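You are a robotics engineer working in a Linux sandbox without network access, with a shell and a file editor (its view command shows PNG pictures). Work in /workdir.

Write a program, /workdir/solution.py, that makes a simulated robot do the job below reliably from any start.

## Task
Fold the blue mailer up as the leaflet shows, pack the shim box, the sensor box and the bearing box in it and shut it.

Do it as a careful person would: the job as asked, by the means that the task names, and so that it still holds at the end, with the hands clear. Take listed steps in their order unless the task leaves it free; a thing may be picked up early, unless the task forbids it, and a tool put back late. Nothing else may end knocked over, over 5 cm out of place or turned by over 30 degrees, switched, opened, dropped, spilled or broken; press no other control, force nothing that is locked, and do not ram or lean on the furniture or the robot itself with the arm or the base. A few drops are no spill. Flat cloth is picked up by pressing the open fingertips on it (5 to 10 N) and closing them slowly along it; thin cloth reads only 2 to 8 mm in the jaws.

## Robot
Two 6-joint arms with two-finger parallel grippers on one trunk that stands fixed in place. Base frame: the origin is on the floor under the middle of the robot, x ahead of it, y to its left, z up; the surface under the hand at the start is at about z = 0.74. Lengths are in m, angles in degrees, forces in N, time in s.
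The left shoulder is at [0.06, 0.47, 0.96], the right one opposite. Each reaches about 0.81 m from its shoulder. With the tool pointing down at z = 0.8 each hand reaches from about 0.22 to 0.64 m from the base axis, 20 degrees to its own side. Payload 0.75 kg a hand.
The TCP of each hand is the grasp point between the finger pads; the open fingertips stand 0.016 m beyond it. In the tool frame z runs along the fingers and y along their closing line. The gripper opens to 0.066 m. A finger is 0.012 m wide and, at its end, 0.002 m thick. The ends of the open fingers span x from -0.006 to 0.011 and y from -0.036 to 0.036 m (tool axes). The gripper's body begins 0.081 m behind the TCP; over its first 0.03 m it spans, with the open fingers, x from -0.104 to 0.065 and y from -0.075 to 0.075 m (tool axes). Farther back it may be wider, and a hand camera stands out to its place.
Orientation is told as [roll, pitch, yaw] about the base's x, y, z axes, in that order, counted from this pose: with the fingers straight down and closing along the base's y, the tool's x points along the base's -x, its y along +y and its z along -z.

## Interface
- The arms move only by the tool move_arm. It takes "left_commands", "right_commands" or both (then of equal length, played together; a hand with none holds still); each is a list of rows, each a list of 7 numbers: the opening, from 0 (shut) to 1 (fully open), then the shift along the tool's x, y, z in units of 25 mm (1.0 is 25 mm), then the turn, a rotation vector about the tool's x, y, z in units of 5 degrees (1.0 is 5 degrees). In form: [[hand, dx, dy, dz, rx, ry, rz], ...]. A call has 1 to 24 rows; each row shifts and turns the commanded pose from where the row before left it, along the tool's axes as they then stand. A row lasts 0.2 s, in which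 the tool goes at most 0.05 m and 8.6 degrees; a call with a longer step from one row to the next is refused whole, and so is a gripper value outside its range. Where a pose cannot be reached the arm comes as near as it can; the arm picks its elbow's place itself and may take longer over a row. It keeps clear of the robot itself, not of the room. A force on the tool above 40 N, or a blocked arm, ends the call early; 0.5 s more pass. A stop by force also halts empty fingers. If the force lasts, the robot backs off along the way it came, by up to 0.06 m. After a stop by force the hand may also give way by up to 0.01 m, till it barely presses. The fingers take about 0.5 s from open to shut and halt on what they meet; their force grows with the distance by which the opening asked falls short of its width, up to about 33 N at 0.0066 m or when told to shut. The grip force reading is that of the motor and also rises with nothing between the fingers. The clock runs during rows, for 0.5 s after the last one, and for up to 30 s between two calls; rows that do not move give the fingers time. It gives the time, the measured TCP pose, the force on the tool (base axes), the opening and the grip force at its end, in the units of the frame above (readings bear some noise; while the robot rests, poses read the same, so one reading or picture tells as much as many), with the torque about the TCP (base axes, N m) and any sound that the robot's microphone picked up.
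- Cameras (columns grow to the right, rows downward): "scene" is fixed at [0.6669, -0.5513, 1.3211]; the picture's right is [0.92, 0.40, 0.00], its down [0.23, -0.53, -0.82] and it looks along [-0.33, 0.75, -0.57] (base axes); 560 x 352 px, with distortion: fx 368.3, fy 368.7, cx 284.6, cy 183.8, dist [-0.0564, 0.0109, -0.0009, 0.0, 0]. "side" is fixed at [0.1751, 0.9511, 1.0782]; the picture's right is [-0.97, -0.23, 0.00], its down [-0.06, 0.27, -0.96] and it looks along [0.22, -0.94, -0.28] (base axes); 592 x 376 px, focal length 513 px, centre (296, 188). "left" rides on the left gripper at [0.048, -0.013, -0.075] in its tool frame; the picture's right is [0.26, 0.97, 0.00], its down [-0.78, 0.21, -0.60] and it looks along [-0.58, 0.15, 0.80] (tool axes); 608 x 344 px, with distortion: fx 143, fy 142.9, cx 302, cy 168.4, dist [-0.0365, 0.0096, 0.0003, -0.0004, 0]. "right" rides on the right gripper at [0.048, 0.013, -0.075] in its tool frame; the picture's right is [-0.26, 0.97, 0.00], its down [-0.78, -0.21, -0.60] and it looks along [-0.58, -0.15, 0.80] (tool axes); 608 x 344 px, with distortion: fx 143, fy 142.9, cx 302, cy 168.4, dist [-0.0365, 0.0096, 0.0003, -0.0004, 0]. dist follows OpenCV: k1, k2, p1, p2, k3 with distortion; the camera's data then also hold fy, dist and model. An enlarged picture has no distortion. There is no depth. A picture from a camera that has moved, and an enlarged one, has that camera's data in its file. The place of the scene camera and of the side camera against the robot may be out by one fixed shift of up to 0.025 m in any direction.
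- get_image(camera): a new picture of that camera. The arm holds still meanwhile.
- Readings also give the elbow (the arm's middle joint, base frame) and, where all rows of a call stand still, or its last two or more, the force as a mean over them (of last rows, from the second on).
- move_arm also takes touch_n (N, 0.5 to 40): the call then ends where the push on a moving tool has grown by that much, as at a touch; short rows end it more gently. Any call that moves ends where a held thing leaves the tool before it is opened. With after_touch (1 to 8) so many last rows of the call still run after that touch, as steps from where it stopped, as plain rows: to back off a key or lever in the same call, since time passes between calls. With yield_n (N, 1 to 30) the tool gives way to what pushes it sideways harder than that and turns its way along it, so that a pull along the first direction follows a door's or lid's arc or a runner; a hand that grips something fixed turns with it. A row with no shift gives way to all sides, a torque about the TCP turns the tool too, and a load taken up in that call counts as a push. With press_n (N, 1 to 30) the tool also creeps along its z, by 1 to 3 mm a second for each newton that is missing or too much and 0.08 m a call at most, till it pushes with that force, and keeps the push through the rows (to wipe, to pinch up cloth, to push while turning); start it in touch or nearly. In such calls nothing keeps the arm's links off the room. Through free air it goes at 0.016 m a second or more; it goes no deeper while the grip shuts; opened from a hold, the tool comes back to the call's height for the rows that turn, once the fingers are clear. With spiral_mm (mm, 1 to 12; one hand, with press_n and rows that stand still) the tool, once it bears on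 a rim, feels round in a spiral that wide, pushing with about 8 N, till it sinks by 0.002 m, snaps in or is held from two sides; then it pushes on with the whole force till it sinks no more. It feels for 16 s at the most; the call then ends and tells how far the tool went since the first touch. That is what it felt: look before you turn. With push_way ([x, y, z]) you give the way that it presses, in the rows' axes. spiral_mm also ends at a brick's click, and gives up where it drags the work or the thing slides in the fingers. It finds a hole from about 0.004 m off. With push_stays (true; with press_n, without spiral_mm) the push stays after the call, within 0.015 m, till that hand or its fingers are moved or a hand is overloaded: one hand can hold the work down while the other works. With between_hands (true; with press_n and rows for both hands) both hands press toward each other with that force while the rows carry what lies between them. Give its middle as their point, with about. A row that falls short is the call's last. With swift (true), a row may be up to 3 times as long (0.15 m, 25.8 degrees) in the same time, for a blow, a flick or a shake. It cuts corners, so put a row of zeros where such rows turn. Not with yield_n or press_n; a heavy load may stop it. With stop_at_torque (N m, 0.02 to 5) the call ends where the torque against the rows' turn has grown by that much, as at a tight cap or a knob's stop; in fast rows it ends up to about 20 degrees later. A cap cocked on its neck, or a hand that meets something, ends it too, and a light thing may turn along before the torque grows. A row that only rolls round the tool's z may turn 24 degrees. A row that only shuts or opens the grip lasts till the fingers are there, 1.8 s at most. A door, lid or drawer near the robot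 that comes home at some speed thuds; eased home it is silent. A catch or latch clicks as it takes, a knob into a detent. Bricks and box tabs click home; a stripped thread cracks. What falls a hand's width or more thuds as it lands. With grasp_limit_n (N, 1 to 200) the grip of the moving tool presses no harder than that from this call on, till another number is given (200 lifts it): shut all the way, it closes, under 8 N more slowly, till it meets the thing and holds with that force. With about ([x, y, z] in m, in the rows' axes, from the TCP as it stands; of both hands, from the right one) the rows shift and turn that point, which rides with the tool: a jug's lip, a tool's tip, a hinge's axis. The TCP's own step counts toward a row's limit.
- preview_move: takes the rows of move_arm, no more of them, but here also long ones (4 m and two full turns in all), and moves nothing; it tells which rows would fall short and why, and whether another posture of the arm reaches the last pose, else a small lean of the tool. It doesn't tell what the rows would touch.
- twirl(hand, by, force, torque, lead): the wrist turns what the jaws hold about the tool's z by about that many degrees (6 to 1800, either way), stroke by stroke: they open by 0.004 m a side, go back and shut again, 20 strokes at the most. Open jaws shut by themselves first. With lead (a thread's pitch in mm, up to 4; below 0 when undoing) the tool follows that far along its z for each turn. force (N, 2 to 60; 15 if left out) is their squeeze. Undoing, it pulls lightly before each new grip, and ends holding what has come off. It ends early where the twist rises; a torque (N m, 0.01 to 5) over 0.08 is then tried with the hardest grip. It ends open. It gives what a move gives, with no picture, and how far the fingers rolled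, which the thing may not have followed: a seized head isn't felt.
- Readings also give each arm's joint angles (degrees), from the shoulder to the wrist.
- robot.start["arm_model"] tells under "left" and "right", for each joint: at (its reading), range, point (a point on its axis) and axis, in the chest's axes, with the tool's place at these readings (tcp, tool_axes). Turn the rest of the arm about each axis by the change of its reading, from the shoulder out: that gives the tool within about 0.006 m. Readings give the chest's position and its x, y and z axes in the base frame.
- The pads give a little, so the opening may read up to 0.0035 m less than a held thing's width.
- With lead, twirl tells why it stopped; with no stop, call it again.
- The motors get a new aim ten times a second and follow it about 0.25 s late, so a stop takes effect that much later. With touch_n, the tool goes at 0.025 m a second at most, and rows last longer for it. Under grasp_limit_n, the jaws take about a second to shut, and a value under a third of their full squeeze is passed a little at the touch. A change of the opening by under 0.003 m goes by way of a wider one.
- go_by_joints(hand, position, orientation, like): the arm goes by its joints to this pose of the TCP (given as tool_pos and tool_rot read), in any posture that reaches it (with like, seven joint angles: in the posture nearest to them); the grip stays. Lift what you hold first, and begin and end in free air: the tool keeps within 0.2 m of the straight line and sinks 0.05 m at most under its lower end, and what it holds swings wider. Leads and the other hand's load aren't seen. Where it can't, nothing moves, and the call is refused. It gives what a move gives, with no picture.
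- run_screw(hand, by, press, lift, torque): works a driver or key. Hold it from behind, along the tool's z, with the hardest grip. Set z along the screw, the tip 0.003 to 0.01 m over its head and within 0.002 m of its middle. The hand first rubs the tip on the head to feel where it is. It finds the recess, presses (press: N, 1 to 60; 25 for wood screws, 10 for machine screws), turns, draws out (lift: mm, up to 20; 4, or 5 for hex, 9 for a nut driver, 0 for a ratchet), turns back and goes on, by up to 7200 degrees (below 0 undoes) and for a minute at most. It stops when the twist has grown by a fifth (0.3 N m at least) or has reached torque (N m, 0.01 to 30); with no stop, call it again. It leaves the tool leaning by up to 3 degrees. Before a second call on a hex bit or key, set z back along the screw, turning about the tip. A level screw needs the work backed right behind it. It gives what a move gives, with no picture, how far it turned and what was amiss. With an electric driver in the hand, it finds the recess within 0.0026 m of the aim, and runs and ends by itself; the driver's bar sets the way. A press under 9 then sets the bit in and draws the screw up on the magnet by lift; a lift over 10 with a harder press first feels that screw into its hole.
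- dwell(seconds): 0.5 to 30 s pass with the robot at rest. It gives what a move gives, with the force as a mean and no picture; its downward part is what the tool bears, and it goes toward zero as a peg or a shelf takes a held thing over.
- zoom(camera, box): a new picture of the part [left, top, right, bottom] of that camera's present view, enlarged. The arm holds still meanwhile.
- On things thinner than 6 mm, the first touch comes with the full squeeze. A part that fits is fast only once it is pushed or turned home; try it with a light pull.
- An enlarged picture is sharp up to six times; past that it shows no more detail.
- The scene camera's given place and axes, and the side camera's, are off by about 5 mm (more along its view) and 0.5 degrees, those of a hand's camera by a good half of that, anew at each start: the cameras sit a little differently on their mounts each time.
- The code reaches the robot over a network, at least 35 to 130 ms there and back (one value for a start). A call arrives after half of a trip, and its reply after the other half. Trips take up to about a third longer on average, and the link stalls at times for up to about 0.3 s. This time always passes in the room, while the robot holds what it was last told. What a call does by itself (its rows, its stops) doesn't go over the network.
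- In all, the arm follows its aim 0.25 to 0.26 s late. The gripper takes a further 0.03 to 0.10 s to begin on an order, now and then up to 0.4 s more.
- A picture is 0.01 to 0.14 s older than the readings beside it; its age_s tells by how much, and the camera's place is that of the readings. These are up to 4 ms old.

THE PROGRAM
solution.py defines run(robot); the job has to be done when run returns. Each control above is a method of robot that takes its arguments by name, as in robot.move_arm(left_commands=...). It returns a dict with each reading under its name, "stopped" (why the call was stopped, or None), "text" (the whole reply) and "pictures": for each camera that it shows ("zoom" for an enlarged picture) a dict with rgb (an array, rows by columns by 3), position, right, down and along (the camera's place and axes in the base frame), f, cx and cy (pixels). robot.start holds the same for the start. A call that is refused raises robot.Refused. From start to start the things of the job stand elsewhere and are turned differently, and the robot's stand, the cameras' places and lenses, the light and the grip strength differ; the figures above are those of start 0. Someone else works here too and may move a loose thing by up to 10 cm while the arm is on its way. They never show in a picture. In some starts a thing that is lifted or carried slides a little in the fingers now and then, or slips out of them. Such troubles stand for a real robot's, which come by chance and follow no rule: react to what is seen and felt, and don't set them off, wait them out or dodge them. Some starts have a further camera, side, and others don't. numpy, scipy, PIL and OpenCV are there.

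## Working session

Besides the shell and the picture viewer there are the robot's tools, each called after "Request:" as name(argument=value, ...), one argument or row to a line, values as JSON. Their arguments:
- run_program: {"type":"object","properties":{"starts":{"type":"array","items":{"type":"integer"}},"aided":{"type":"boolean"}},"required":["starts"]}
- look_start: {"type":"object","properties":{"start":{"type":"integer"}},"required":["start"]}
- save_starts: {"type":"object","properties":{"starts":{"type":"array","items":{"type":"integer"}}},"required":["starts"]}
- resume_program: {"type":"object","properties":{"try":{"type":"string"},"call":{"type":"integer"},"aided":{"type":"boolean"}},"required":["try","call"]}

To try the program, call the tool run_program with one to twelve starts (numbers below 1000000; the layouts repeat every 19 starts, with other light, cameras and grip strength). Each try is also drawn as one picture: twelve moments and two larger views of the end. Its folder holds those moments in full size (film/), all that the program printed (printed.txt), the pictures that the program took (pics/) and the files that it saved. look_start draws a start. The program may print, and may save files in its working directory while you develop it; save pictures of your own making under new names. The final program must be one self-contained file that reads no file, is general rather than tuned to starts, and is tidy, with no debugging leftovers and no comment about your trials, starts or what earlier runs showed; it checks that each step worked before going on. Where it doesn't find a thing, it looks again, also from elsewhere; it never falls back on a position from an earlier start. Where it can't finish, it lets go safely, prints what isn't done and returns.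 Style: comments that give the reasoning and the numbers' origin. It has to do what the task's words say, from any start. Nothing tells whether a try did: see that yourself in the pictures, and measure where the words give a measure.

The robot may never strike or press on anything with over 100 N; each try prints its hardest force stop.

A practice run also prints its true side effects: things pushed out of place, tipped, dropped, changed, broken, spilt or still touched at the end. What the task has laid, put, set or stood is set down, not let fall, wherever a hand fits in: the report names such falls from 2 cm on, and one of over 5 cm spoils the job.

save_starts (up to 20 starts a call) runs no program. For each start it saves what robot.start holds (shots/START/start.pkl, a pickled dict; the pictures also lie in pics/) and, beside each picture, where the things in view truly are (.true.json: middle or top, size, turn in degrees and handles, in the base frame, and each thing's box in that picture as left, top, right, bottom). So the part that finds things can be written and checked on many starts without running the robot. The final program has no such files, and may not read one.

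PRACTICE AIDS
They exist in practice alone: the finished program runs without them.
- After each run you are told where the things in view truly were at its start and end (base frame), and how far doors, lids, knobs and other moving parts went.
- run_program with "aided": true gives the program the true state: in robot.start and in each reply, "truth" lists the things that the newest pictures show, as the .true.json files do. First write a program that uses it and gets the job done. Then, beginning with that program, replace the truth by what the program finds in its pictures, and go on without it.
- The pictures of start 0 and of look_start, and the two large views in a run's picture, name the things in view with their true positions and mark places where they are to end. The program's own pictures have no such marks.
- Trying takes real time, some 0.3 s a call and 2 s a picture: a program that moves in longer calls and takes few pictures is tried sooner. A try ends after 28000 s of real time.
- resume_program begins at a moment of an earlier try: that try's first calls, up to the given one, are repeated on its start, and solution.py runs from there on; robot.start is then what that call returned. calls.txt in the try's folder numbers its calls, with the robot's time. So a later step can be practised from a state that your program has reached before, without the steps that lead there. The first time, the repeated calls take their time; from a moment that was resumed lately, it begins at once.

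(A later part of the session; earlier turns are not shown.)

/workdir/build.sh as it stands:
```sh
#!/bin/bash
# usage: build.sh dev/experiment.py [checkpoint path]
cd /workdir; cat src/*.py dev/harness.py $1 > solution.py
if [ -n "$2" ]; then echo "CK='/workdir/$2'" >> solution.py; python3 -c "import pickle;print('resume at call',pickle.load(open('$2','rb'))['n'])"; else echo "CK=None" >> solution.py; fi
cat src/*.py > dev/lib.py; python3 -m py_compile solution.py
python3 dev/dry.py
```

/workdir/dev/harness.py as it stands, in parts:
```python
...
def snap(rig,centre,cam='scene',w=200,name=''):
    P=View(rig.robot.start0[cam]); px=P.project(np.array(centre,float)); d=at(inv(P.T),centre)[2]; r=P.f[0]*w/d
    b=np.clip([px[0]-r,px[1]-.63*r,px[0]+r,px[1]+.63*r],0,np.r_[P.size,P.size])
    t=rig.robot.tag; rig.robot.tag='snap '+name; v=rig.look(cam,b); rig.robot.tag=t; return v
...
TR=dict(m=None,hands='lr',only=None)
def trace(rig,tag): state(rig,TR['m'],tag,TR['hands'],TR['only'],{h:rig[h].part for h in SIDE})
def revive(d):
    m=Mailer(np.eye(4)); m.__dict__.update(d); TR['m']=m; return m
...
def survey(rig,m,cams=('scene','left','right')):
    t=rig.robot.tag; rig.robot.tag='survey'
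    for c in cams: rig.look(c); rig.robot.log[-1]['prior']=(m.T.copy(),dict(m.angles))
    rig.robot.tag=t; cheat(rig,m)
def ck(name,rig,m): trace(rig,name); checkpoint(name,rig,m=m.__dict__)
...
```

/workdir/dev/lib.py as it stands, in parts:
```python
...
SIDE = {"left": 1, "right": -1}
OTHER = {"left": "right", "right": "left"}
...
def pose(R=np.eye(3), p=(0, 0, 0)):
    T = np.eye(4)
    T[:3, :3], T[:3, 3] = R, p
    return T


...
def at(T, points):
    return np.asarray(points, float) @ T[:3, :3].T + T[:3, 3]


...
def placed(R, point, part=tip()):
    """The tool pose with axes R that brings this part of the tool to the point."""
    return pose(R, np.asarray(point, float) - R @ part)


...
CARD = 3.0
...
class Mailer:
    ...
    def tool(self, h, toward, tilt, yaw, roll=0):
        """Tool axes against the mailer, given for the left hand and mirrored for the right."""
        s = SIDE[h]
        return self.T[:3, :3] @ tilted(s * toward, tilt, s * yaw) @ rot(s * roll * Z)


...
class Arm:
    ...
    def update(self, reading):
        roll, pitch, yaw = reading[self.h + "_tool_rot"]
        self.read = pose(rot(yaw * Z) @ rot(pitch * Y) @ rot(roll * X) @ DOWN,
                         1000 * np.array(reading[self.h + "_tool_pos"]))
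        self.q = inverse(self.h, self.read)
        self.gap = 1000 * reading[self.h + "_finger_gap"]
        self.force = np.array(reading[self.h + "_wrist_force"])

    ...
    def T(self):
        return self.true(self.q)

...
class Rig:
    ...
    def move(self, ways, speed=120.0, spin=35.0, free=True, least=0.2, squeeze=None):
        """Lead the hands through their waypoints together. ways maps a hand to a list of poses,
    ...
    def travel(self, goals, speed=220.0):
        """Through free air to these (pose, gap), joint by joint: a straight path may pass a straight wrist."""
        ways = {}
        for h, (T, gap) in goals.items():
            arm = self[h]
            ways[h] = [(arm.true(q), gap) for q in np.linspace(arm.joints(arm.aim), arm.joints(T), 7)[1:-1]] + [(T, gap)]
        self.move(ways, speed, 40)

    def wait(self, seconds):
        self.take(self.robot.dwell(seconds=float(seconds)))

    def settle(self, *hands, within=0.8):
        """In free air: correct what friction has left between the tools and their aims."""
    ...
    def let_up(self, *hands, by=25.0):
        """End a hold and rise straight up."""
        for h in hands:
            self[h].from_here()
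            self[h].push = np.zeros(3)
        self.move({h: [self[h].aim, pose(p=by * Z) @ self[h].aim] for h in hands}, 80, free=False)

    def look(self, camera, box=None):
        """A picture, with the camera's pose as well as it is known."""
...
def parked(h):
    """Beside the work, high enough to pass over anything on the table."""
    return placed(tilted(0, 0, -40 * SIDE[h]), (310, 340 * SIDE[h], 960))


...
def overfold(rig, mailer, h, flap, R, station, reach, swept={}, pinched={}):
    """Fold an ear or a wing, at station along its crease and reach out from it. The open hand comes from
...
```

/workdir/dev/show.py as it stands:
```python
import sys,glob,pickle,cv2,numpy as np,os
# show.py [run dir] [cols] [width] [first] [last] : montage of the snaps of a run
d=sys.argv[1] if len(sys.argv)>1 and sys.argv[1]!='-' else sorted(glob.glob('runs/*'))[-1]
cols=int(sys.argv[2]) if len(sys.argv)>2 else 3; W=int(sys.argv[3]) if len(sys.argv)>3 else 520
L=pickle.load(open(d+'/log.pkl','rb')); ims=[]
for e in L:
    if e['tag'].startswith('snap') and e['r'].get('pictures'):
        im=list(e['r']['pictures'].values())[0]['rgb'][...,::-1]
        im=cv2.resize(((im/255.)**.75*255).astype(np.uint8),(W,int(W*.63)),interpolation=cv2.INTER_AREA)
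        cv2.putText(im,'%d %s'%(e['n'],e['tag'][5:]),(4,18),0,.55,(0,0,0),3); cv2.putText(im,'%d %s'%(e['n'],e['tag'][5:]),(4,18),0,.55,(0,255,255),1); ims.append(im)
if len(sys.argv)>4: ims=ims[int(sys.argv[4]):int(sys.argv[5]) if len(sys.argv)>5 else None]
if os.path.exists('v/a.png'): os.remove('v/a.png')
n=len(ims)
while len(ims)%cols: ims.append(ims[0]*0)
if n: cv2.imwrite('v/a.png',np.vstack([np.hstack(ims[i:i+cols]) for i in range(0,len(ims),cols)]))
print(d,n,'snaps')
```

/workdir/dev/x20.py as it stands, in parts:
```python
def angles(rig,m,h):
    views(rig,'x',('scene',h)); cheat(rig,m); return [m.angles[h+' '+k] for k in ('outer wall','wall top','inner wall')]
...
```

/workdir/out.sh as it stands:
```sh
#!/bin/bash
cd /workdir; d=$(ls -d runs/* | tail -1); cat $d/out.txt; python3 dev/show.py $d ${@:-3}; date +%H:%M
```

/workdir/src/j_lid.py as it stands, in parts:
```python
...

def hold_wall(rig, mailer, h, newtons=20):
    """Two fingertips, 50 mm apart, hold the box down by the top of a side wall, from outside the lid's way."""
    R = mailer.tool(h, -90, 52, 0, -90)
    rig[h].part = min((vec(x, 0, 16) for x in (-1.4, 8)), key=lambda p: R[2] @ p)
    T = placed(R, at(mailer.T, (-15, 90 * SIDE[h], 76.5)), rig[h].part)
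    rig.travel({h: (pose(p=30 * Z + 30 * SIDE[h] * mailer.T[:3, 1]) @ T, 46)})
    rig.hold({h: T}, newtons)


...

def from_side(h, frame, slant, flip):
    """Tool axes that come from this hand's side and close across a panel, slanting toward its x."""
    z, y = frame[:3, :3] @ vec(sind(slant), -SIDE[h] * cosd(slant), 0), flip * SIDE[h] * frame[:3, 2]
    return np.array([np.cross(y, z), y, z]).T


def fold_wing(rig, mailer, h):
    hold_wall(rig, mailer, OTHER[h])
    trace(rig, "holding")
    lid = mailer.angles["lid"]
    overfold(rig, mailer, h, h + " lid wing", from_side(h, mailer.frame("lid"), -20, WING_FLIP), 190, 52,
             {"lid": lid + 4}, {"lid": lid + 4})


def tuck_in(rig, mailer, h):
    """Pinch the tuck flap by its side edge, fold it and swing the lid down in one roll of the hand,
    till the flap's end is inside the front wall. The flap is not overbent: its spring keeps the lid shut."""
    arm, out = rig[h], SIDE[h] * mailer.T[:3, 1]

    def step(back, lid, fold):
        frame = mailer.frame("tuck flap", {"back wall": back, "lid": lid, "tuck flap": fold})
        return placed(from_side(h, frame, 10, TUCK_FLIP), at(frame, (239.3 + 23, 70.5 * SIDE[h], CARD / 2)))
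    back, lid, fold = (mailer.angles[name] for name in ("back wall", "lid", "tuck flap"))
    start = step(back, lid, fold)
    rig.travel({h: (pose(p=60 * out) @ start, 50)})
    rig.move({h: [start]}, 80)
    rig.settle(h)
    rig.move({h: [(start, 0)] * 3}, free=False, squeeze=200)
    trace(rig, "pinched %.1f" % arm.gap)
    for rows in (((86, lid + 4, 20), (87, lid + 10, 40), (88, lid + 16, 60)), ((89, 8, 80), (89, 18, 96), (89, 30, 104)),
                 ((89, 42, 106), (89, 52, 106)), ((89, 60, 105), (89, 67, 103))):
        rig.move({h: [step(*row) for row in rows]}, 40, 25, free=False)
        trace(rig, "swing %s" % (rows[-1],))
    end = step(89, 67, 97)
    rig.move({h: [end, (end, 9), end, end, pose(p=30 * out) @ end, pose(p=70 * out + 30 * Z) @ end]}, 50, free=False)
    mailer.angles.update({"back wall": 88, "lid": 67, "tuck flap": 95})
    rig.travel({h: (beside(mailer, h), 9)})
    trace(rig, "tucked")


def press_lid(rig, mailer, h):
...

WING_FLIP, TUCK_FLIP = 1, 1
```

```bash
cd /workdir; ./out.sh
```

```text
picked gap 51.5 t797 l[-126 450 33] e[0 0 2] r[-109 -344 220] e[4 2 0] M(435,-7,0 y-3 t0) F=83
set gap 51.8 t808 l[4 0 8] e[0 0 -1] r[-109 -344 220] e[4 3 0] M(436,-7,0 y-3 t0) F=83 B=84
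  boxes [('shim', [4, 2, 11], 0, 0), ('sens', [80, 226, 8], 93, 0), ('bear', [-186, -383, 8], 146, 0)]
picked gap 45.3 t827 l[80 227 36] e[0 -1 0] r[-109 -345 221] e[5 3 -1] F=83 B=84 lid=-16
set gap 45.3 t834 l[-10 0 24] e[1 0 -1] r[-109 -345 221] e[4 3 -1] F=83 B=84 lid=-16
  boxes [('shim', [4, 1, 11], 0, 0), ('sens', [-9, -1, 27], 90, 0), ('bear', [-188, -383, 8], 146, 0)]
picked gap 49.3 t850 l[-142 339 220] e[0 -1 0] r[-187 -383 34] e[-1 0 1] F=83 B=84 lid=-16
set gap 49.3 t863 l[-143 340 220] e[1 -2 0] r[-9 -1 40] e[0 1 -1] F=83 B=84 lid=-16
  boxes [('shim', [4, 1, 11], 0, 0), ('sens', [-9, -1, 27], 90, 0), ('bear', [-11, 1, 44], 0, 0)]
packed t871 l[-143 340 221] e[1 -2 -1] r[-104 -340 220] e[-2 -1 0] F=83 B=84 lid=-16
CHECKPOINT packed call 491 t=871
holding t880 l[-13 91 77] e[0 -4 1] r[-107 -343 219] e[0 0 1] F=83 B=84 lid=-16 tuck=0 Lwing=1
swept t890 l[-14 90 77] e[1 -4 1] r[53 -89 148] e[-11 10 -3] F=83 B=91 lid=1 tuck=0 Lwing=-8 Rwing=27
held gap 8 t901 l[-14 90 77] e[1 -3 1] r[85 -38 133] e[-2 0 -1] F=83 B=91 lid=-5 tuck=0 Lwing=-2 Rwing=21
wing1 t908 l[-13 161 121] e[-1 -1 0] r[101 -186 175] e[1 1 1] M(421,-10,0 y-11 t0) F=83 lid=-3 Lwing=-1 Rwing=15
CHECKPOINT wing1 call 507 t=908
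holding t914 l[-24 138 122] e[1 -1 -1] r[29 -118 55] e[6 12 20] M(402,16,0 y-24 t0) B=91 Lwing=-1 Rwing=16
swept t922 l[73 65 136] e[3 8 -2] r[36 -104 53] e[10 12 23] M(358,2,0 y-8 t0) B=91 lid=0 tuck=0 Lwing=4 Rwing=17
held gap 9 t932 l[106 63 133] e[-9 -12 2] r[38 -99 52] e[7 16 24] M(371,-3,1 y-16 t0) B=91 lid=-1 tuck=0 Lwing=11 Rwing=15
wing2 t937 l[104 196 171] e[0 2 1] r[38 -103 51] e[11 13 25] M(357,1,0 y-9 t0) F=83 B=91 lid=-1 tuck=0 Lwing=1 Rwing=16
CHECKPOINT wing2 call 521 t=937
pinched 1.9 t944 l[55 71 208] e[0 -1 0] r[38 -103 51] e[11 14 25] M(357,1,0 y-9 t0) F=83 B=91 lid=-1 tuck=0 Lwing=1 Rwing=17
swing (88, 15.2, 60) t948 l[5 71 188] e[0 0 0] r[36 -102 50] e[11 14 25] M(362,0,0 y-11 t0) B=91 lid=14 tuck=56 Lwing=-5 Rwing=15
swing (89, 30, 104) t951 l[-17 71 157] e[-3 -2 -2] r[37 -102 50] e[10 14 26] M(363,0,1 y-12 t1) B=91 lid=28 tuck=101 Lwing=-19 Rwing=11
swing (89, 52, 106) t953 l[-40 72 126] e[-5 -3 -3] r[37 -102 50] e[10 14 26] M(363,0,1 y-12 t1) tuck=105 Lwing=-17 Rwing=-4
swing (89, 67, 103) t954 l[-49 71 100] e[-6 -3 -4] r[36 -102 50] e[11 14 26] M(362,0,1 y-11 t0) tuck=104 Lwing=-24 Rwing=-19
tucked t960 l[-51 199 152] e[-1 -2 -2] r[37 -101 50] e[11 14 26] M(363,0,0 y-12 t0) F=84 B=91 lid=30 tuck=58 Lwing=-8 Rwing=-2
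tucked t960 l[-51 199 152] e[-1 -2 -2] r[37 -101 50] e[11 14 26] M(363,0,0 y-12 t0) F=84 B=91 lid=30 tuck=58 Lwing=-8 Rwing=-2
CHECKPOINT tucked call 536 t=960
press 50 t968 l[-15 6 128] e[-1 -6 5] r[37 -101 50] e[11 14 26] M(363,0,0 y-12 t0) F=84 B=91 lid=56 tuck=58 Lwing=-20 Rwing=-11
press 70 t970 l[-27 6 102] e[0 -5 4] r[37 -102 50] e[13 13 26] M(360,1,1 y-11 t0) F=84 lid=74 tuck=58 Lwing=-30 Rwing=-29
press 90 t972 l[-30 5 80] e[-4 -4 -5] r[36 -102 50] e[12 14 26] M(360,1,0 y-11 t0) F=84 lid=89 tuck=-3 Lwing=-38 Rwing=-39
pressed t983 l[-30 5 79] e[-4 -4 -5] r[37 -103 49] e[11 15 27] M(360,0,0 y-11 t0) F=84 lid=89 tuck=-7 Rwing=-39
end t997 l[-113 322 221] e[2 -2 -1] r[21 -346 224] e[-2 -2 -4] M(358,3,0 y-11 t0) lid=55 tuck=12 Lwing=-21 Rwing=-20
runs/073_start1 0 snaps
15:42
```

```bash
cd /workdir; cat src/c_blank.py; sed -n 1,200p src/a_geom.py | grep -n "def \|^[A-Z_]* =" ; cat dev/dry.py; cat dev/plan.py | head -70
```

```text
# ---------------------------------------------------------------- the flat blank

# The mailer's frame: origin on the table under the middle of its floor, x toward the lid, y to the
# left. Its left half's outline was measured in a rectified, enlarged picture.
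CARD = 3.0
HALF_OUTLINE = [
    (-129.5, 10.5), (-129.5, 90), (-127, 90), (-125.5, 117), (-111.5, 142.5), (-64.5, 142.5), (-60, 138),
    (-58, 138), (-58, 167), (-53.7, 167), (-51, 245), (51, 245), (53.7, 167), (58, 167), (58, 138), (60, 138),
    (64.5, 142.5), (111.5, 142.5), (125.5, 117), (127, 90), (129.5, 90), (129.5, 82.5), (131.5, 82.5),
    (132.7, 90), (137.6, 104), (148.8, 120), (163, 134), (178.5, 146.2), (210.5, 146.2), (232, 82.5),
    (239.3, 82.5), (239.3, 77.7), (283.5, 77.7), (292, 76), (299, 71.3), (303.8, 64), (305.5, 55.7)]
OUTLINE = np.array(HALF_OUTLINE + [(x, -y) for x, y in HALF_OUTLINE[::-1]])


def both_halves(points):
    return points + [(x, -y) for x, y in points[::-1]]


def make_panels():
    """Each panel's parent, a point on its crease, the axis about which it folds up and its outline."""
    panels = {
        "floor": (None, None, None, both_halves([(-56.5, 93.2), (56.5, 93.2)])),
        "front wall": ("floor", (-56.5, 0), Y, both_halves([(-129.5, 90), (-56.5, 90)])),
        "back wall": ("floor", (56.5, 0), -Y, both_halves([(56.5, 90), (129.5, 90)])),
        "lid": ("back wall", (129.5, 0), -Y, both_halves([(129.5, 82.5), (239.3, 82.5)])),
        "tuck flap": ("lid", (239.3, 0), -Y, both_halves(
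            [(239.3, 77.7), (283.5, 77.7), (292, 76), (299, 71.3), (303.8, 64), (305.5, 55.7)]))}
    ear = [(60, 90), (60, 138), (64.5, 142.5), (111.5, 142.5), (125.5, 117), (127, 90)]
    wing = [(131.5, 82.5), (132.7, 90), (137.6, 104), (148.8, 120), (163, 134), (178.5, 146.2), (210.5, 146.2),
            (232, 82.5)]
    for h, s in SIDE.items():
        for name, parent, crease, points in (
                ("front ear", "front wall", 90, [(-x, y) for x, y in ear[::-1]]),
                ("back ear", "back wall", 90, ear),
                ("lid wing", "lid", 82.2, wing),
                ("outer wall", "floor", 93.2, [(-58, 93.2), (-58, 166.2), (58, 166.2), (58, 93.2)]),
                ("wall top", h + " outer wall", 166.2, [(-53.7, 166.2), (-53.7, 173.1), (53.7, 173.1), (53.7, 166.2)]),
                ("inner wall", h + " wall top", 173.1, [(-53.7, 173.1), (-51, 245), (51, 245), (53.7, 173.1)])):
            panels[h + " " + name] = (parent, (0, s * crease), s * X, [(x, s * y) for x, y in points][::s])
    return panels


PANELS = make_panels()


class Mailer:
    """Where the mailer lies and how far each crease stands folded."""

    def __init__(self, T):
        self.T = T
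        self.angles = dict.fromkeys(list(PANELS)[1:], 0.0)

    def frame(self, name, bent={}):
        """Takes a point of the flat blank to where this panel has it, with these creases bent anew."""
        parent, crease, axis, _ = PANELS[name]
        if parent is None:
            return self.T
        return self.frame(parent, bent) @ turn_about(vec(*crease, CARD / 2), bent.get(name, self.angles[name]) * axis)

    def tool(self, h, toward, tilt, yaw, roll=0):
        """Tool axes against the mailer, given for the left hand and mirrored for the right."""
        s = SIDE[h]
        return self.T[:3, :3] @ tilted(s * toward, tilt, s * yaw) @ rot(s * roll * Z)


def outline_samples():
    """Points every 4 mm on the outline's longer edges (not on the tabs), with outward normals."""
    rows = []
    for a, b in zip(OUTLINE, OUTLINE[1:]):
        length, t = np.linalg.norm(b - a), unit(b - a)
        for s in np.arange(3, length - 2.9, 4):
            x, y = a + s * t
            if not (abs(y) > 244 and 17 < abs(x) < 43):
                rows.append([(x, y, 0), (-t[1], t[0], 0)])
    return np.array(rows).transpose(1, 0, 2)


RIM, RIM_OUT = outline_samples()


def blueness(r, b):
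    """About +0.3 on the card and -0.3 on the table top, in any of the lights."""
    return (b - r) / (b + r + 20)


def table_grid(step, x=(50, 800), y=(-620, 620), z=TABLE):
    xs, ys = np.meshgrid(np.arange(*x, step), np.arange(*y, step))
    return np.dstack([xs, ys, np.full(xs.shape, z)])


def spot_blank(view, near=None):
    """Rough pose of the flat blank and the share of it that agrees: the outline's best match in the
    picture seen from above. Blue counts for a pose inside the outline and against it outside, table
    colour the other way round, and whatever hides the table (the dark arms) not at all."""
    step, half = 4, 85
    if near is None:
        grid, yaws = table_grid(step, (-250, 950), (-750, 750)), np.arange(-180, 180, 3.0)
    else:
        grid = table_grid(step, near[0, 3] + vec(-400, 400), near[1, 3] + vec(-400, 400))
        yaws = heading(near) + np.arange(-10, 11, 2.0)
    top = view.from_above(grid)
    blue = blueness(top[..., 0], top[..., 2])
    evidence = np.float32(blue > 0.15) - np.float32(blue < -0.15)
    best = (None, -np.inf)
    for yaw in yaws:
        inside = np.zeros((2 * half + 1,) * 2, np.uint8)
        cv2.fillPoly(inside, [np.int32(np.round(OUTLINE @ rot(yaw * Z)[:2, :2].T / step) + half)], 1)
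        template = np.float32(2.0 * inside - cv2.dilate(inside, np.ones((11, 11), np.uint8)))
        _, score, _, (i, j) = cv2.minMaxLoc(cv2.matchTemplate(evidence, template, cv2.TM_CCORR))
        if score / np.abs(template).sum() > best[1]:
            best = (on_table(*grid[j + half, i + half, :2], yaw), score / np.abs(template).sum())
    return best


def fit_blank(view, T, reaches=(16, 12, 8, 5, 3, 3), spread=(20, 3.5)):
    """The camera's pose in the flat blank's frame, starting from T, with its information matrix."""
    x = np.zeros(6)
    for reach in reaches:
        now = T @ nudge(x)
        # Where the cut edge faces the camera, its foot borders on the table; elsewhere its top does.
        points = RIM + np.outer(((now[:3, 3] - RIM) * RIM_OUT).sum(1) < 0, CARD * Z)
        px, n = view.across(points, np.cross(RIM_OUT, Z), RIM_OUT, now)
        steps = np.arange(-reach - 4, reach + 4.1, 0.5)
        r, _, b = view.sample(px[:, None] + steps[:, None] * n[:, None])
        blue, allowed = blueness(r, b), np.zeros(r.shape, bool)
        allowed[:, 8:-8] = (blue[:, :-16] > 0.1) & (blue[:, 15:-1] < -0.08) & (blue[:, 12:-4] < -0.05) \
            & (r[:, 12:-4] > 60)
        offset, ok = steepest(r, allowed, steps, reach, 15)
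        ok &= view.within(px)
        if ok.sum() < 30:
            return None
        P, seen, n = points[ok], (px + offset[:, None] * n)[ok], n[ok]

        def errors(x):
            return ((view.project(P, T @ nudge(x)) - seen) * n).sum(1)
        x, info = refine(errors, x, np.repeat(np.float64(spread), 3), max(0.5, reach / 4))
    return (T @ nudge(x), info) if np.median(np.abs(errors(x))) < 0.4 else None

9:SIDE = {"left": 1, "right": -1}
10:OTHER = {"left": "right", "right": "left"}
11:TABLE = 740.0
21:def vec(*values):
25:def unit(v):
29:def sind(a):
33:def cosd(a):
37:def wrap(a):
41:def rot(w):
46:def rotvec(R):
50:def pose(R=np.eye(3), p=(0, 0, 0)):
56:def inv(T):
60:def at(T, points):
64:def nudge(x):
69:def apart(A, B):
75:def turn_about(point, w):
80:def blend(A, B, t):
84:def on_table(x, y, yaw):
88:def heading(T):
94:DOWN = np.diag([-1.0, 1, -1])           # the tool's axes at roll = pitch = yaw = 0
98:LIMITS = np.array([[-175, 175], [-104, 70], [2, 178], [-175, 175], [-105, 126], [-175, 175]])
101:def shoulder(h):
105:def links(h, q):
116:def forward(h, q):
120:def inverse(h, T):
135:def slack(h, T):
141:def tilted(toward, tilt, yaw):
147:def tip(finger=0, gap=0.0):
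152:def placed(R, point, part=tip()):
# dry run of solution.py with ideal arms: catches reach errors, python errors and clashes with table/plate/other arm
import sys,os,pickle,glob; sys.path.insert(0,'/workdir/dev')
import plan; from plan import *
os.makedirs('/tmp/dry',exist_ok=True); os.chdir('/tmp/dry')
G={'__name__':'x'}; exec(compile(open('/workdir/solution.py').read(),'solution.py','exec'),G)
if G['CK']:
    n=pickle.load(open(G['CK'],'rb'))['n']; L=pickle.load(open(os.path.dirname(G['CK'])+'/log.pkl','rb'))
    last=dict([e['r'] for e in L if e['n']<=n and 'clock' in e['r']][-1]); last['text']=''
else: last=start(int(sys.argv[1]) if len(sys.argv)>1 else 1)
P0=pickle.load(open(G['CK'],'rb'))['start0'] if G['CK'] else last['pictures']
class Fake:
    Refused=RuntimeError; start=last; rig=None; t=0; seen={}
    def reply(s):
        r=dict(last,stopped=None,text='',clock=s.t)
        for h,a in s.rig.arms.items():
            T=forward(h,a.q_aim); R=T[:3,:3]@DOWN.T
            r[h+'_tool_pos']=list(T[:3,3]/1000); r[h+'_tool_rot']=list(np.degrees([np.arctan2(R[2,1],R[2,2]),-np.arcsin(R[2,0]),np.arctan2(R[1,0],R[0,0])])); r[h+'_finger_gap']=a.aim_gap/1000
        return r
    def move_arm(s,**k): s.t+=.5+.2*len(k.get('left_commands',k.get('right_commands'))); return s.reply()
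    def dwell(s,seconds): s.t+=seconds; return s.reply()
    def go_by_joints(s,**k): return s.reply()
    def get_image(s,camera): return dict(pictures={camera:P0.get(camera,P0['scene'])})
    def zoom(s,camera,box): return dict(pictures={'zoom':P0['scene']})
fake=Fake(); b=G['begin']
def begin(*a):
    r,st=b(*a); fake.rig=r; return r,st
G['begin']=begin; row=G['Arm'].row; worst={}; cnt=[0]
def spy(a,T,gap,push):
    o=row(a,T,gap,push); cnt[0]+=1
    if cnt[0]%3==0:
        f=sys._getframe(); ls=[]; free=False
        while f:
            if f.f_code.co_name=='move' and f.f_code.co_filename=='solution.py': free=f.f_locals['free']
            if f.f_code.co_filename=='solution.py' and f.f_code.co_name not in('move','travel','hold','let_up','settle','run'): ls.append('%s:%d'%(f.f_code.co_name,f.f_lineno))
            f=f.f_back
        other=fake.rig[OTHER[a.h]]; W={k:RM[k] for k in('table','plate')}; W.update({'o_'+k:v for k,v in arm(other.h,other.aim,other.aim_gap).items()})
        found=[(d,x+'/'+y) for d,x,y in gaps(a.h,T,gap,W) if not(y=='table' and x[0] in 'tf' and x!='fore') and d<(4 if y=='table' else 12)]
        m=G['TR']['m']
        if free and m is not None:
            ang={G['SHORT'][k]:v for k,v in m.angles.items()}; F=frames(ang)
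            found+=[(d,x+'/'+y) for d,x,y in gaps(a.h,T,gap,{n:SL[n].at(m.T@F[n]) for n in SL}) if d<(-2 if x[:3]=='tip' else 4)]
        if slack(a.h,T)<5: found.append((slack(a.h,T),'slack'))
        for d,w in found: k=(ls[0],a.h,w); worst[k]=min(worst.get(k,99),d)
    return o
_rf=G['roll_flap']; G['roll_flap']=lambda *a,**k:_rf(*a,**k) or True
_pk=G['pick']; G['pick']=lambda *a,**k:_pk(*a,**k) or True
_le=G['lift_edge']; G['lift_edge']=lambda *a,**k:_le(*a,**k) or True
G['DRY']=True; G['cheat']=G['survey']=lambda *a,**k:None
G['Arm'].row=spy; G['run'](fake)
out=open('out.txt').read() if G['_out'] else ''
if 'Traceback' in out: print(out[out.index('Traceback'):][-700:])
by={}
for (l,h,w),v in worst.items(): by.setdefault(l+' '+h[0],[]).append((v,w))
print('dry: %.0f s'%fake.t,'; '.join(k+' '+','.join('%s %.0f'%(w,v) for v,w in sorted(x)[:3]) for k,x in by.items()))
# offline clearance planning with signed (SAT) distances
from model import *
import lib
from scipy.optimize import minimize
class Hull:
    def __init__(s,P,N=None,E=None):
        s.P=P
        if N is None:
            H=ConvexHull(P); N=uniq(H.equations[:,:3]); E=[]
            for i,nb in enumerate(H.neighbors):
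                for k,j in enumerate(nb):
                    if j>i and H.equations[i,:3]@H.equations[j,:3]<.999:
                        a,b=np.delete(H.simplices[i],k); E.append(unit(P[a]-P[b]))
            E=uniq(np.array(E))
        s.N,s.E=N,E; s.lo,s.hi=P.min(0),P.max(0)
    def at(s,T): return Hull(at(T,s.P),s.N@T[:3,:3].T,s.E@T[:3,:3].T)
def uniq(V):
    o=[]
    for v in V:
        if all(abs(v@w)<.995 for w in o): o.append(v)
    return np.array(o)
def sd(A,B,lim=25):
    d=np.maximum(A.lo-B.hi,B.lo-A.hi).max()
    if d>lim: return d
    C=np.cross(A.E[:,None],B.E[None]).reshape(-1,3); n=np.linalg.norm(C,axis=1); C=C[n>.05]/n[n>.05,None]
    N=np.vstack([A.N,B.N,C]); a=A.P@N.T; b=B.P@N.T
    return max(d,np.maximum(a.min(0)-b.max(0),b.min(0)-a.max(0)).max())
_H={}
def hand(h,gap):
    k=(h,round(gap))
    if k not in _H:
        P=hand_parts(h,gap); D={n:Hull(p) for n,p in P.items() if 'finger' not in n}
        for s in (1,-1):
            a,b,c=box((-1.4,8),(0,2.4),(16,)),box((-33,25),(4.5,25),(-46,)),box((-25,17),(6,32),(-78,)); m=a+(b-a)*.25
            f=lambda p:Hull((p+(0,gap/2,0))*(1,s,1))
            D['tip%+d'%s]=f(np.vstack([a,m])); D['f%+d'%s]=f(np.vstack([m,b,c]))
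        _H[k]=D
    return _H[k]
FORE_H=Hull(box((-28,28),(-28,28),(0,320)))
def arm(h,T,gap):
    D={k:v.at(T) for k,v in hand(h,gap).items()}
    e,w,_=links(h,inverse(h,T)); u=unit(w-e); a=unit(np.cross(u,Z))
    D['fore']=FORE_H.at(pose(np.array([a,np.cross(u,a),u]).T,e)); return D
SL={n:Hull(slab(n)) for n in PANELS}; RM={k:Hull(v) for k,v in ROOM.items()}
def world(blank,ang,other=None,extra={}):
    F=frames(ang); W={n:SL[n].at(blank@F[n]) for n in PANELS}; W.update(RM); W.update({k:Hull(v) for k,v in extra.items()})
    if other: W.update({'o_'+k:v for k,v in arm(*other).items()})
    return W
def gaps(h,T,gap,W,touch=()):
    """touch: (part, thing) pairs allowed to touch; distances of such fingers count threefold"""
    out=[]
    for a,A in arm(h,T,gap).items():
        for b,Bp in W.items():
            if (a,b) in touch: continue
            d=sd(A,Bp)
            if ('tip'+a[1:],b) in touch: d=3*d+4
            if d<25: out.append((d,a,b))
    return sorted(out)
def show(tag,h,T,gap,W,touch=(),lim=12):
    print(tag,'slack %.0f'%slack(h,T),'q',np.round(inverse(h,T)).astype(int),' '.join('%s/%s:%.0f'%(a,b,d) for d,a,b in gaps(h,T,gap,W,touch)[:6] if d<lim))
def tool(blank,h,toward,tilt,yaw,roll=0):
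    s=SIDE[h]; return blank[:3,:3]@tilted(s*toward,tilt,s*yaw)@rot(s*roll*Z)
def best(tag,h,blank,point,part,gap,Ws,touch,x0,want=14,stay=.01):
    Ws=Ws if isinstance(Ws,list) else [Ws]; x0=vec(*x0)
    T=lambda x:placed(tool(blank,h,*x),point,part)
    def cost(x):
        return sum(max(0,want-d)**2 for W in Ws for d,_,_ in gaps(h,T(x),gap,W,touch))+max(0,15-slack(h,T(x)))**2+stay*((x-x0)**2).sum()
    x=minimize(cost,x0,method='Nelder-Mead',options=dict(initial_simplex=np.vstack([x0,x0+10*np.eye(3)]),xatol=1,fatol=.5,maxfev=150)).x
    for W in Ws: show('%s %s'%(tag,np.round(x).astype(int)),h,T(x),gap,W,touch)
    return T(x)
```

View /workdir/runs/073_start1/film.png

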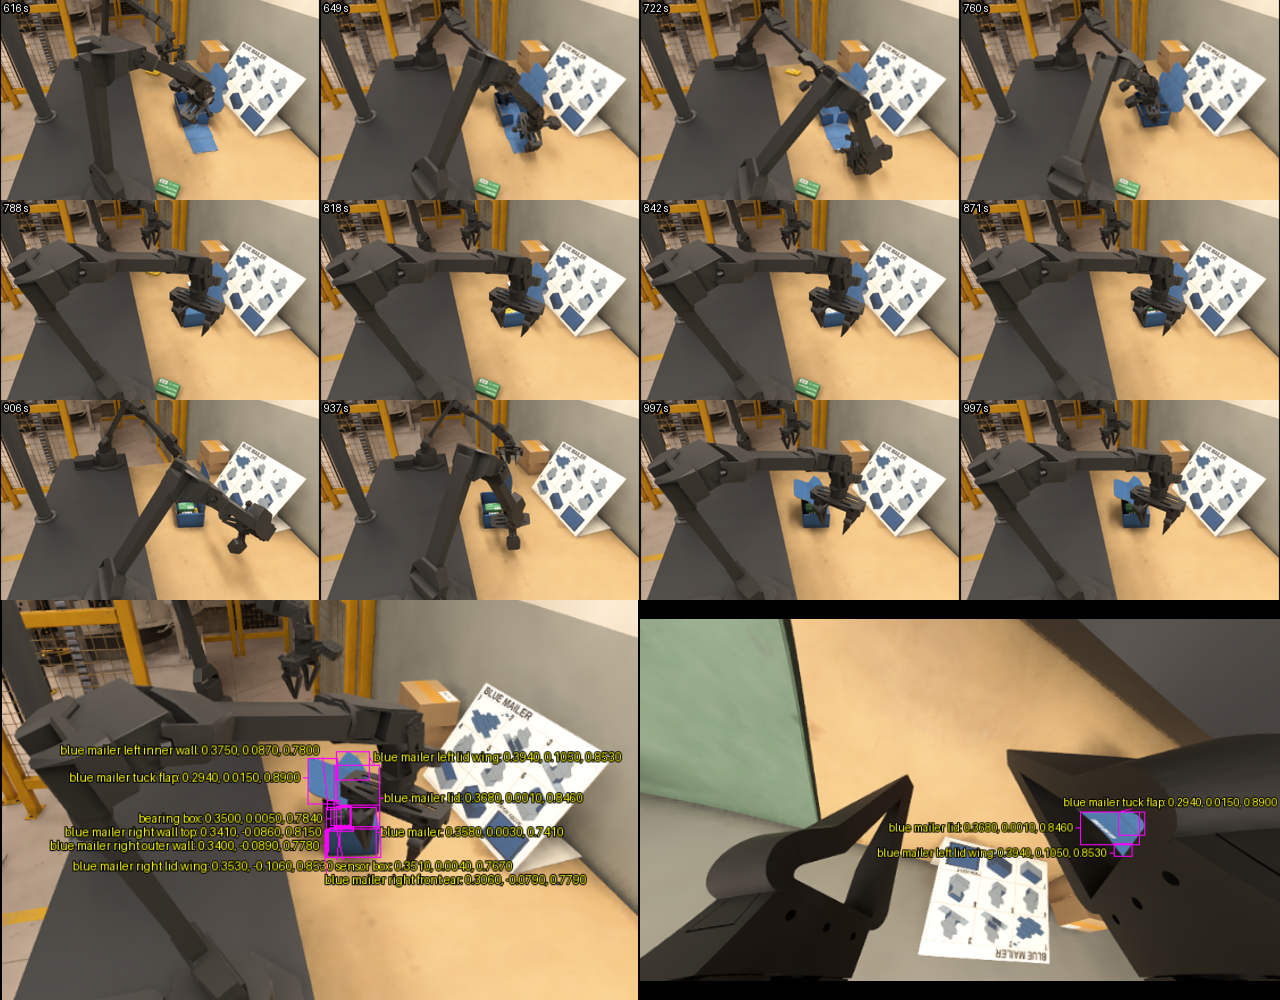

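```bash
cd /workdir
python3 - <<'E'
s=open('src/j_lid.py').read()
a=s.index('def hold_wall'); b=s.index('def from_side')
s=s[:a]+s[b:]
a=s.index('def fold_wing'); b=s.index('def tuck_in')
s=s[:a]+'''def fold_wing(rig, mailer, h):
    """The lid would give way before the wing does, so the other hand holds it upright by the tuck flap,
    40 mm deep in its jaws."""
    other, upright = OTHER[h], {"back wall": 88, "lid": 0, "tuck flap": 0}
    out = SIDE[other] * mailer.T[:3, 1]

    def grip():
        frame = mailer.frame("tuck flap")
        return placed(from_side(other, frame, -25, TUCK_FLIP), at(frame, (239.3 + 22, 38 * SIDE[other], CARD / 2)))
    rig.travel({other: (grip() @ pose(p=-90 * Z), 56)})
    rig.move({other: [grip()]}, 90)
    mailer.angles.update(upright)
    rig.move({other: [(grip(), 0)] + [grip()] * 2}, 30, 15, free=False, squeeze=200)
    trace(rig, "holding %.1f" % rig[other].gap)
    overfold(rig, mailer, h, h + " lid wing", from_side(h, mailer.frame("lid"), -20, WING_FLIP), 190, 52, {"lid": 6})
    trace(rig, "folded")
    rig.move({other: [(grip(), 40), grip(), grip() @ pose(p=-90 * Z)]}, 90, free=False, least=0.4)


'''+s[b:]
open('src/j_lid.py','w').write(s)
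E
cat > dev/x27.py <<'E'
def experiment(rig,m):
    m=revive(m); TR['hands']='lr'; TR['only']='F B lid tuck Lwing Rwing'
    if m.angles['left lid wing']<60:
        fold_wing(rig,m,'left'); survey(rig,m); ck('wing1',rig,m)
    if m.angles['right lid wing']<60:
        fold_wing(rig,m,'right'); survey(rig,m); ck('wing2',rig,m)
    if min(m.angles[h+' lid wing'] for h in SIDE)<80: return
    if m.angles['tuck flap']<70:
        tuck_in(rig,m,'left'); survey(rig,m); ck('tucked',rig,m)
    press_lid(rig,m,'left'); rig.travel({h:(parked(h),66) for h in SIDE}); rig.wait(5); survey(rig,m); trace(rig,'end')
E
./build.sh dev/x27.py runs/073_start1/ck_packed.pkl
```

```text
resume at call 491
dry: 113 s 
```

Request:
resume_program(
  try="073_start1",
  call=491,
  aided=true,
)

```text
start 1: the program ran to its end; ended at 996 s after 55 calls; force stops 0; side effects: none; picture: runs/074_start1/film.png
truly, at the start (base frame, m): blue mailer middle [0.298, -0.024, 0.741], turned -61.0 degrees; shim box middle [0.337, 0.45, 0.748], turned 135.0 degrees; blue mailer inside top [0.301, -0.022, 0.743], turned -61.0 degrees; sensor box middle [0.496, 0.313, 0.748], turned 99.0 degrees; bearing box middle [0.226, -0.379, 0.748], turned 143.0 degrees; blue mailer left lid wing middle [0.407, 0.16, 0.741], turned to 0.0 degrees (shut 90.0, open 0.0); blue mailer left back ear middle [0.323, 0.121, 0.741], turned to 0.0 degrees (shut 90.0, open 0.0); blue mailer right outer wall middle [0.36, -0.138, 0.741], turned to -0.0 degrees (shut 90.0, open 0.0); blue mailer right wall top middle [0.379, -0.173, 0.741], turned to 0.0 degrees (shut 90.0, open 0.0); blue mailer right front ear middle [0.272, -0.169, 0.741], turned to -0.0 degrees (shut 90.0, open 0.0);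 blue mailer right back ear middle [0.433, -0.081, 0.741], turned to 0.0 degrees (shut 90.0, open 0.0); blue mailer left inner wall middle [0.198, 0.16, 0.741], turned to 0.0 degrees (shut 90.0, open 0.0); blue mailer right inner wall middle [0.398, -0.207, 0.741], turned to 0.0 degrees (shut 90.0, open 0.0); blue mailer front wall middle [0.216, -0.068, 0.741], turned to -0.0 degrees (shut 90.0, open 0.0); blue mailer left wall top middle [0.216, 0.125, 0.741], turned to 0.0 degrees (shut 90.0, open 0.0); blue mailer back wall middle [0.379, 0.021, 0.741], turned to -0.0 degrees (shut 90.0, open 0.0)
truly, at the end (base frame, m): blue mailer middle [0.443, -0.093, 0.741], turned -91.0 degrees; shim box middle [0.446, -0.091, 0.751], turned 0.0 degrees; blue mailer inside top [0.447, -0.093, 0.743], turned -91.0 degrees; sensor box middle [0.434, -0.093, 0.767], turned 90.0 degrees; bearing box middle [0.433, -0.091, 0.784], turned 0.0 degrees; blue mailer right lid wing middle [0.446, -0.169, 0.846], turned to 101.6 degrees (shut 90.0, open 0.0); blue mailer right wall top middle [0.442, -0.183, 0.815], turned to 78.6 degrees (shut 90.0, open 0.0); blue mailer right front ear middle [0.406, -0.182, 0.779], turned to 89.7 degrees (shut 90.0, open 0.0); blue mailer tuck flap middle [0.407, -0.092, 0.907], turned to 57.6 degrees (shut 90.0, open 0.0); blue mailer right outer wall middle [0.442, -0.186, 0.778], turned to 89.7 degrees (shut 90.0, open 0.0); blue mailer right inner wall middle [0.442, -0.179, 0.78], turned to 100.7 degrees (shut 90.0, open 0.0); blue mailer lid middle [0.469, -0.093, 0.861], turned to 31.9 degrees (shut 90.0, open 0.0); blue mailer front wall middle [0.382, -0.092, 0.777], turned to 83.0 degrees (shut 90.0, open 0.0); blue mailer back wall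 middle [0.499, -0.093, 0.778], turned to 90.4 degrees (shut 90.0, open 0.0); blue mailer left lid wing middle [0.448, -0.016, 0.846], turned to 102.1 degrees (shut 90.0, open 0.0); blue mailer left wall top middle [0.444, -0.003, 0.815], turned to 78.0 degrees (shut 90.0, open 0.0)
truly, parts that move: blue mailer left lid wing turns from 90 (shut) to 0 (open) degrees: 0 at the start, 0 to 172 on the way, 102.1 at the end; blue mailer left back ear turns from 90 (shut) to 0 (open) degrees: 0 at the start, 0 to 91 on the way, 89.6 at the end; blue mailer right outer wall turns from 90 (shut) to 0 (open) degrees: -0 at the start, -0 to 89.7 on the way, 89.7 at the end; blue mailer right wall top turns from 90 (shut) to 0 (open) degrees: 0 at the start, 0 to 79.3 on the way, 78.6 at the end; blue mailer right front ear turns from 90 (shut) to 0 (open) degrees: -0 at the start, -0 to 89.7 on the way, 89.7 at the end; blue mailer right back ear turns from 90 (shut) to 0 (open) degrees: 0 at the start, 0 to 89.5 on the way, 89.5 at the end; blue mailer left inner wall turns from 90 (shut) to 0 (open) degrees: 0 at the start, 0 to 101.3 on the way, 101.3 at the end; blue mailer right inner wall turns from 90 (shut) to 0 (open) degrees: 0 at the start, 0 to 100.7 on the way, 100.7 at the end
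```

```bash
cd /workdir; ./out.sh
```

```text
holding 1.9 t881 l[-147 339 221] e[2 -2 -1] r[71 -38 206] e[-4 3 0] M(433,-8,1 y-4 t1) F=83 B=84 lid=2 tuck=1 Lwing=1 Rwing=1
swept t891 l[20 76 133] e[-1 2 -1] r[73 -38 207] e[-1 1 0] M(428,-8,2 y-3 t1) F=83 B=84 lid=0 tuck=2 Lwing=100 Rwing=1
held gap 10 t902 l[65 39 134] e[1 3 1] r[74 -38 207] e[-3 3 -1] M(428,-10,2 y-3 t1) F=83 B=84 lid=-1 tuck=3 Lwing=172 Rwing=1
folded t907 l[49 204 173] e[0 -2 3] r[74 -38 207] e[-2 3 -1] M(429,-10,2 y-3 t2) B=84 lid=-1 tuck=3 Lwing=102 Rwing=1
wing1 t910 l[46 204 174] e[1 -1 2] r[73 -117 245] e[-1 1 -1] M(428,-10,0 y-3 t0) lid=-5 tuck=1 Lwing=102 Rwing=1
CHECKPOINT wing1 call 505 t=910
holding 1.9 t915 l[69 36 207] e[-2 -1 -1] r[73 -121 246] e[1 1 -1] M(426,-7,1 y-3 t0) B=84 lid=3 tuck=1 Lwing=102 Rwing=1
swept t922 l[70 36 208] e[0 -1 -2] r[20 -77 134] e[-2 -2 -2] M(422,-7,1 y-4 t1) F=83 B=84 lid=2 tuck=1 Lwing=102 Rwing=100
held gap 9 t933 l[73 36 208] e[-1 -4 -2] r[66 -43 134] e[1 -1 1] M(421,-3,2 y-3 t1) F=83 B=84 lid=0 tuck=3 Lwing=102 Rwing=172
folded t938 l[72 36 209] e[-1 -3 -3] r[49 -204 175] e[1 -1 0] M(422,-4,2 y-4 t1) B=85 lid=0 tuck=3 Lwing=102 Rwing=102
wing2 t940 l[72 116 246] e[-1 -1 -2] r[47 -204 176] e[2 0 0] M(422,-4,0 y-4 t0) lid=-4 tuck=1 Lwing=102 Rwing=102
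CHECKPOINT wing2 call 519 t=940
pinched 1.9 t947 l[73 70 206] e[0 -1 0] r[46 -205 177] e[3 0 -1] M(422,-4,1 y-4 t0) B=85 lid=0 tuck=1 Lwing=102 Rwing=102
swing (88, 12.1, 60) t951 l[16 70 190] e[1 1 1] r[47 -204 177] e[3 0 -1] M(423,-5,1 y-4 t0) B=85 lid=19 tuck=53 Lwing=102 Rwing=102
swing (89, 30, 104) t955 l[-15 71 156] e[0 1 -1] r[45 -203 177] e[3 -1 -2] M(424,-5,0 y-4 t0) F=83 B=90 lid=29 tuck=101 Lwing=102 Rwing=102
swing (89, 52, 106) t957 l[-41 70 123] e[0 1 -1] r[44 -203 177] e[3 -1 -2] M(426,-6,1 y-4 t0) F=83 B=90 lid=51 tuck=102 Lwing=102
swing (89, 67, 103) t958 l[-51 71 99] e[0 1 -2] r[45 -203 177] e[3 -1 -2] M(426,-5,1 y-5 t1) F=83 B=91 lid=64 tuck=102 Lwing=102
tucked t964 l[-56 199 151] e[-2 1 -1] r[49 -198 178] e[4 0 -2] M(432,-8,0 y-8 t0) tuck=58 Lwing=102 Rwing=102
tucked t964 l[-56 199 151] e[-2 1 -1] r[49 -198 178] e[4 0 -2] M(432,-8,0 y-8 t0) tuck=58 Lwing=102 Rwing=102
CHECKPOINT tucked call 534 t=964
press 76 t971 l[-44 90 92] e[5 -5 10] r[14 -122 179] e[3 -1 -3] M(441,-89,0 y0 t0) F=83 lid=32 tuck=58 Lwing=102 Rwing=102
press 84 t973 l[-46 90 79] e[4 -5 10] r[14 -122 179] e[3 -1 -3] M(441,-89,0 y0 t0) F=83 lid=32 tuck=58 Lwing=102 Rwing=102
press 93 t974 l[-45 89 79] e[1 -1 -4] r[13 -119 179] e[3 -1 -3] M(442,-92,0 y-1 t0) F=83 lid=32 tuck=58 Lwing=102 Rwing=102
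pressed t984 l[-46 89 79] e[1 0 -4] r[13 -118 179] e[3 -1 -4] M(443,-93,0 y-1 t0) F=83 lid=32 tuck=58 Lwing=102 Rwing=102
end t996 l[-136 432 220] e[1 -2 0] r[-131 -251 222] e[1 1 -2] M(443,-93,0 y-1 t0) F=83 B=90 lid=32 tuck=58 Lwing=102 Rwing=102
runs/074_start1 0 snaps
15:54
```

```bash
cd /workdir; python3 - <<'E'
s=open('src/j_lid.py').read()
a=s.index('def tuck_in'); b=s.index('WING_FLIP, TUCK_FLIP = ')
s=s[:a]+'''def shut_lid(rig, mailer, h):
    """One hand pinches the tuck flap by its side edge, folds it and swings the lid down in one roll, till
    the flap's end is inside the front wall. The other takes the lid over before it can spring back, and
    presses it shut. The flap is not overbent: its spring against the wall is what keeps the lid down."""
    other, out = OTHER[h], SIDE[h] * mailer.T[:3, 1]

    def pinch(back, lid, fold):
        frame = mailer.frame("tuck flap", {"back wall": back, "lid": lid, "tuck flap": fold})
        return placed(from_side(h, frame, 10, TUCK_FLIP), at(frame, (239.3 + 23, 70.5 * SIDE[h], CARD / 2)))

    def press(lid):
        frame = mailer.frame("lid", {"back wall": 90, "lid": lid})
        return placed(mailer.tool(other, -70, 25, -70), at(frame, (222, 15 * SIDE[other], 0)))
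    back, lid, fold = (mailer.angles[name] for name in ("back wall", "lid", "tuck flap"))
    start, end = pinch(back, lid, fold), pinch(90, 66, 98)
    rig.travel({h: (pose(p=60 * out) @ start, 50), other: (pose(p=40 * Z - 150 * out) @ press(60), 0)})
    rig.move({h: [start]}, 80)
    rig.settle(h)
    rig.move({h: [(start, 0)] * 3}, free=False, squeeze=200)
    trace(rig, "pinched %.1f" % rig[h].gap)
    for rows in (((86, lid + 4, 20), (87, lid + 10, 40), (88, lid + 16, 60), (89, max(lid, 8), 80), (90, max(lid, 18), 96)),
                 ((90, 30, 106), (90, 42, 108), (90, 52, 108), (90, 60, 106), (90, 66, 104))):
        rig.move({h: [pinch(*row) for row in rows]}, 40, 25, free=False)
        trace(rig, "swing %s" % (rows[-1],))
    mailer.angles.update({"back wall": 90, "lid": 66, "tuck flap": 98})
    rig.move({other: [pose(p=25 * Z) @ press(60), press(60)]}, 100)
    rig.move({other: [press(66.5)]}, 30, free=False)
    trace(rig, "taken over")
    rig.move({h: [end, (end, 10), end, end, pose(p=30 * out) @ end, pose(p=90 * out + 30 * Z) @ end]}, 60, free=False)
    trace(rig, "let go")
    for a in (76, 84, 91):
        rig.move({other: [(press(a), 0, -5 * Z)]}, 25, free=False)
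        trace(rig, "press %.0f" % a)
    rig.wait(10)
    trace(rig, "pressed")
    rig.let_up(other, by=40)
    mailer.angles.update({"lid": 90, "tuck flap": 85})


'''+s[b:]
open('src/j_lid.py','w').write(s)
E
cat > dev/x27.py <<'E'
def experiment(rig,m):
    m=revive(m); TR['hands']='lr'; TR['only']='F B lid tuck Lwing Rwing'
    shut_lid(rig,m,'left'); trace(rig,'up'); rig.travel({h:(pose(p=(0,120*s,60))@parked(h),66) for h,s in SIDE.items()})
    for i in range(3): rig.look('scene'); trace(rig,'end'); rig.wait(8)
    snap(rig,at(m.T,(0,0,40)),w=130)
E
./build.sh dev/x27.py runs/074_start1/ck_wing2.pkl
```

```text
resume at call 519
dry: 67 s 
```

Request:
resume_program(
  try="074_start1",
  call=519,
  aided=true,
)

```text
start 1: the program ran to its end; ended at 1012 s after 23 calls; force stops 0; side effects: none; picture: runs/075_start1/film.png
truly, at the start (base frame, m): blue mailer middle [0.298, -0.024, 0.741], turned -61.0 degrees; shim box middle [0.337, 0.45, 0.748], turned 135.0 degrees; blue mailer inside top [0.301, -0.022, 0.743], turned -61.0 degrees; sensor box middle [0.496, 0.313, 0.748], turned 99.0 degrees; bearing box middle [0.226, -0.379, 0.748], turned 143.0 degrees; blue mailer left lid wing middle [0.407, 0.16, 0.741], turned to 0.0 degrees (shut 90.0, open 0.0); blue mailer left back ear middle [0.323, 0.121, 0.741], turned to 0.0 degrees (shut 90.0, open 0.0); blue mailer right outer wall middle [0.36, -0.138, 0.741], turned to -0.0 degrees (shut 90.0, open 0.0); blue mailer right wall top middle [0.379, -0.173, 0.741], turned to 0.0 degrees (shut 90.0, open 0.0); blue mailer right front ear middle [0.272, -0.169, 0.741], turned to -0.0 degrees (shut 90.0, open 0.0); blue mailer right back ear middle [0.433, -0.081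, 0.741], turned to 0.0 degrees (shut 90.0, open 0.0); blue mailer left inner wall middle [0.198, 0.16, 0.741], turned to 0.0 degrees (shut 90.0, open 0.0); blue mailer right inner wall middle [0.398, -0.207, 0.741], turned to 0.0 degrees (shut 90.0, open 0.0); blue mailer front wall middle [0.216, -0.068, 0.741], turned to -0.0 degrees (shut 90.0, open 0.0); blue mailer left wall top middle [0.216, 0.125, 0.741], turned to 0.0 degrees (shut 90.0, open 0.0); blue mailer back wall middle [0.379, 0.021, 0.741], turned to -0.0 degrees (shut 90.0, open 0.0)
truly, at the end (base frame, m): bearing box middle [0.411, 0.002, 0.784], turned -6.0 degrees; blue mailer right wall top middle [0.411, -0.09, 0.815], turned to 78.7 degrees (shut 90.0, open 0.0); blue mailer left wall top middle [0.431, 0.089, 0.815], turned to 78.2 degrees (shut 90.0, open 0.0)
truly, parts that move: blue mailer left lid wing turns from 90 (shut) to 0 (open) degrees: 0 at the start, 0 to 172 on the way, 102.2 at the end; blue mailer left back ear turns from 90 (shut) to 0 (open) degrees: 0 at the start, 0 to 89.5 on the way, 89.5 at the end; blue mailer right outer wall turns from 90 (shut) to 0 (open) degrees: -0 at the start, -0 to 89.7 on the way, 89.7 at the end; blue mailer right wall top turns from 90 (shut) to 0 (open) degrees: 0 at the start, 0 to 79.3 on the way, 78.7 at the end; blue mailer right front ear turns from 90 (shut) to 0 (open) degrees: -0 at the start, -0 to 89.9 on the way, 89.9 at the end; blue mailer right back ear turns from 90 (shut) to 0 (open) degrees: 0 at the start, 0 to 89.5 on the way, 89.5 at the end; blue mailer left inner wall turns from 90 (shut) to 0 (open) degrees: 0 at the start, 0 to 101.1 on the way, 101.1 at the end; blue mailer right inner wall turns from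 90 (shut) to 0 (open) degrees: 0 at the start, 0 to 100.7 on the way, 100.7 at the end
```

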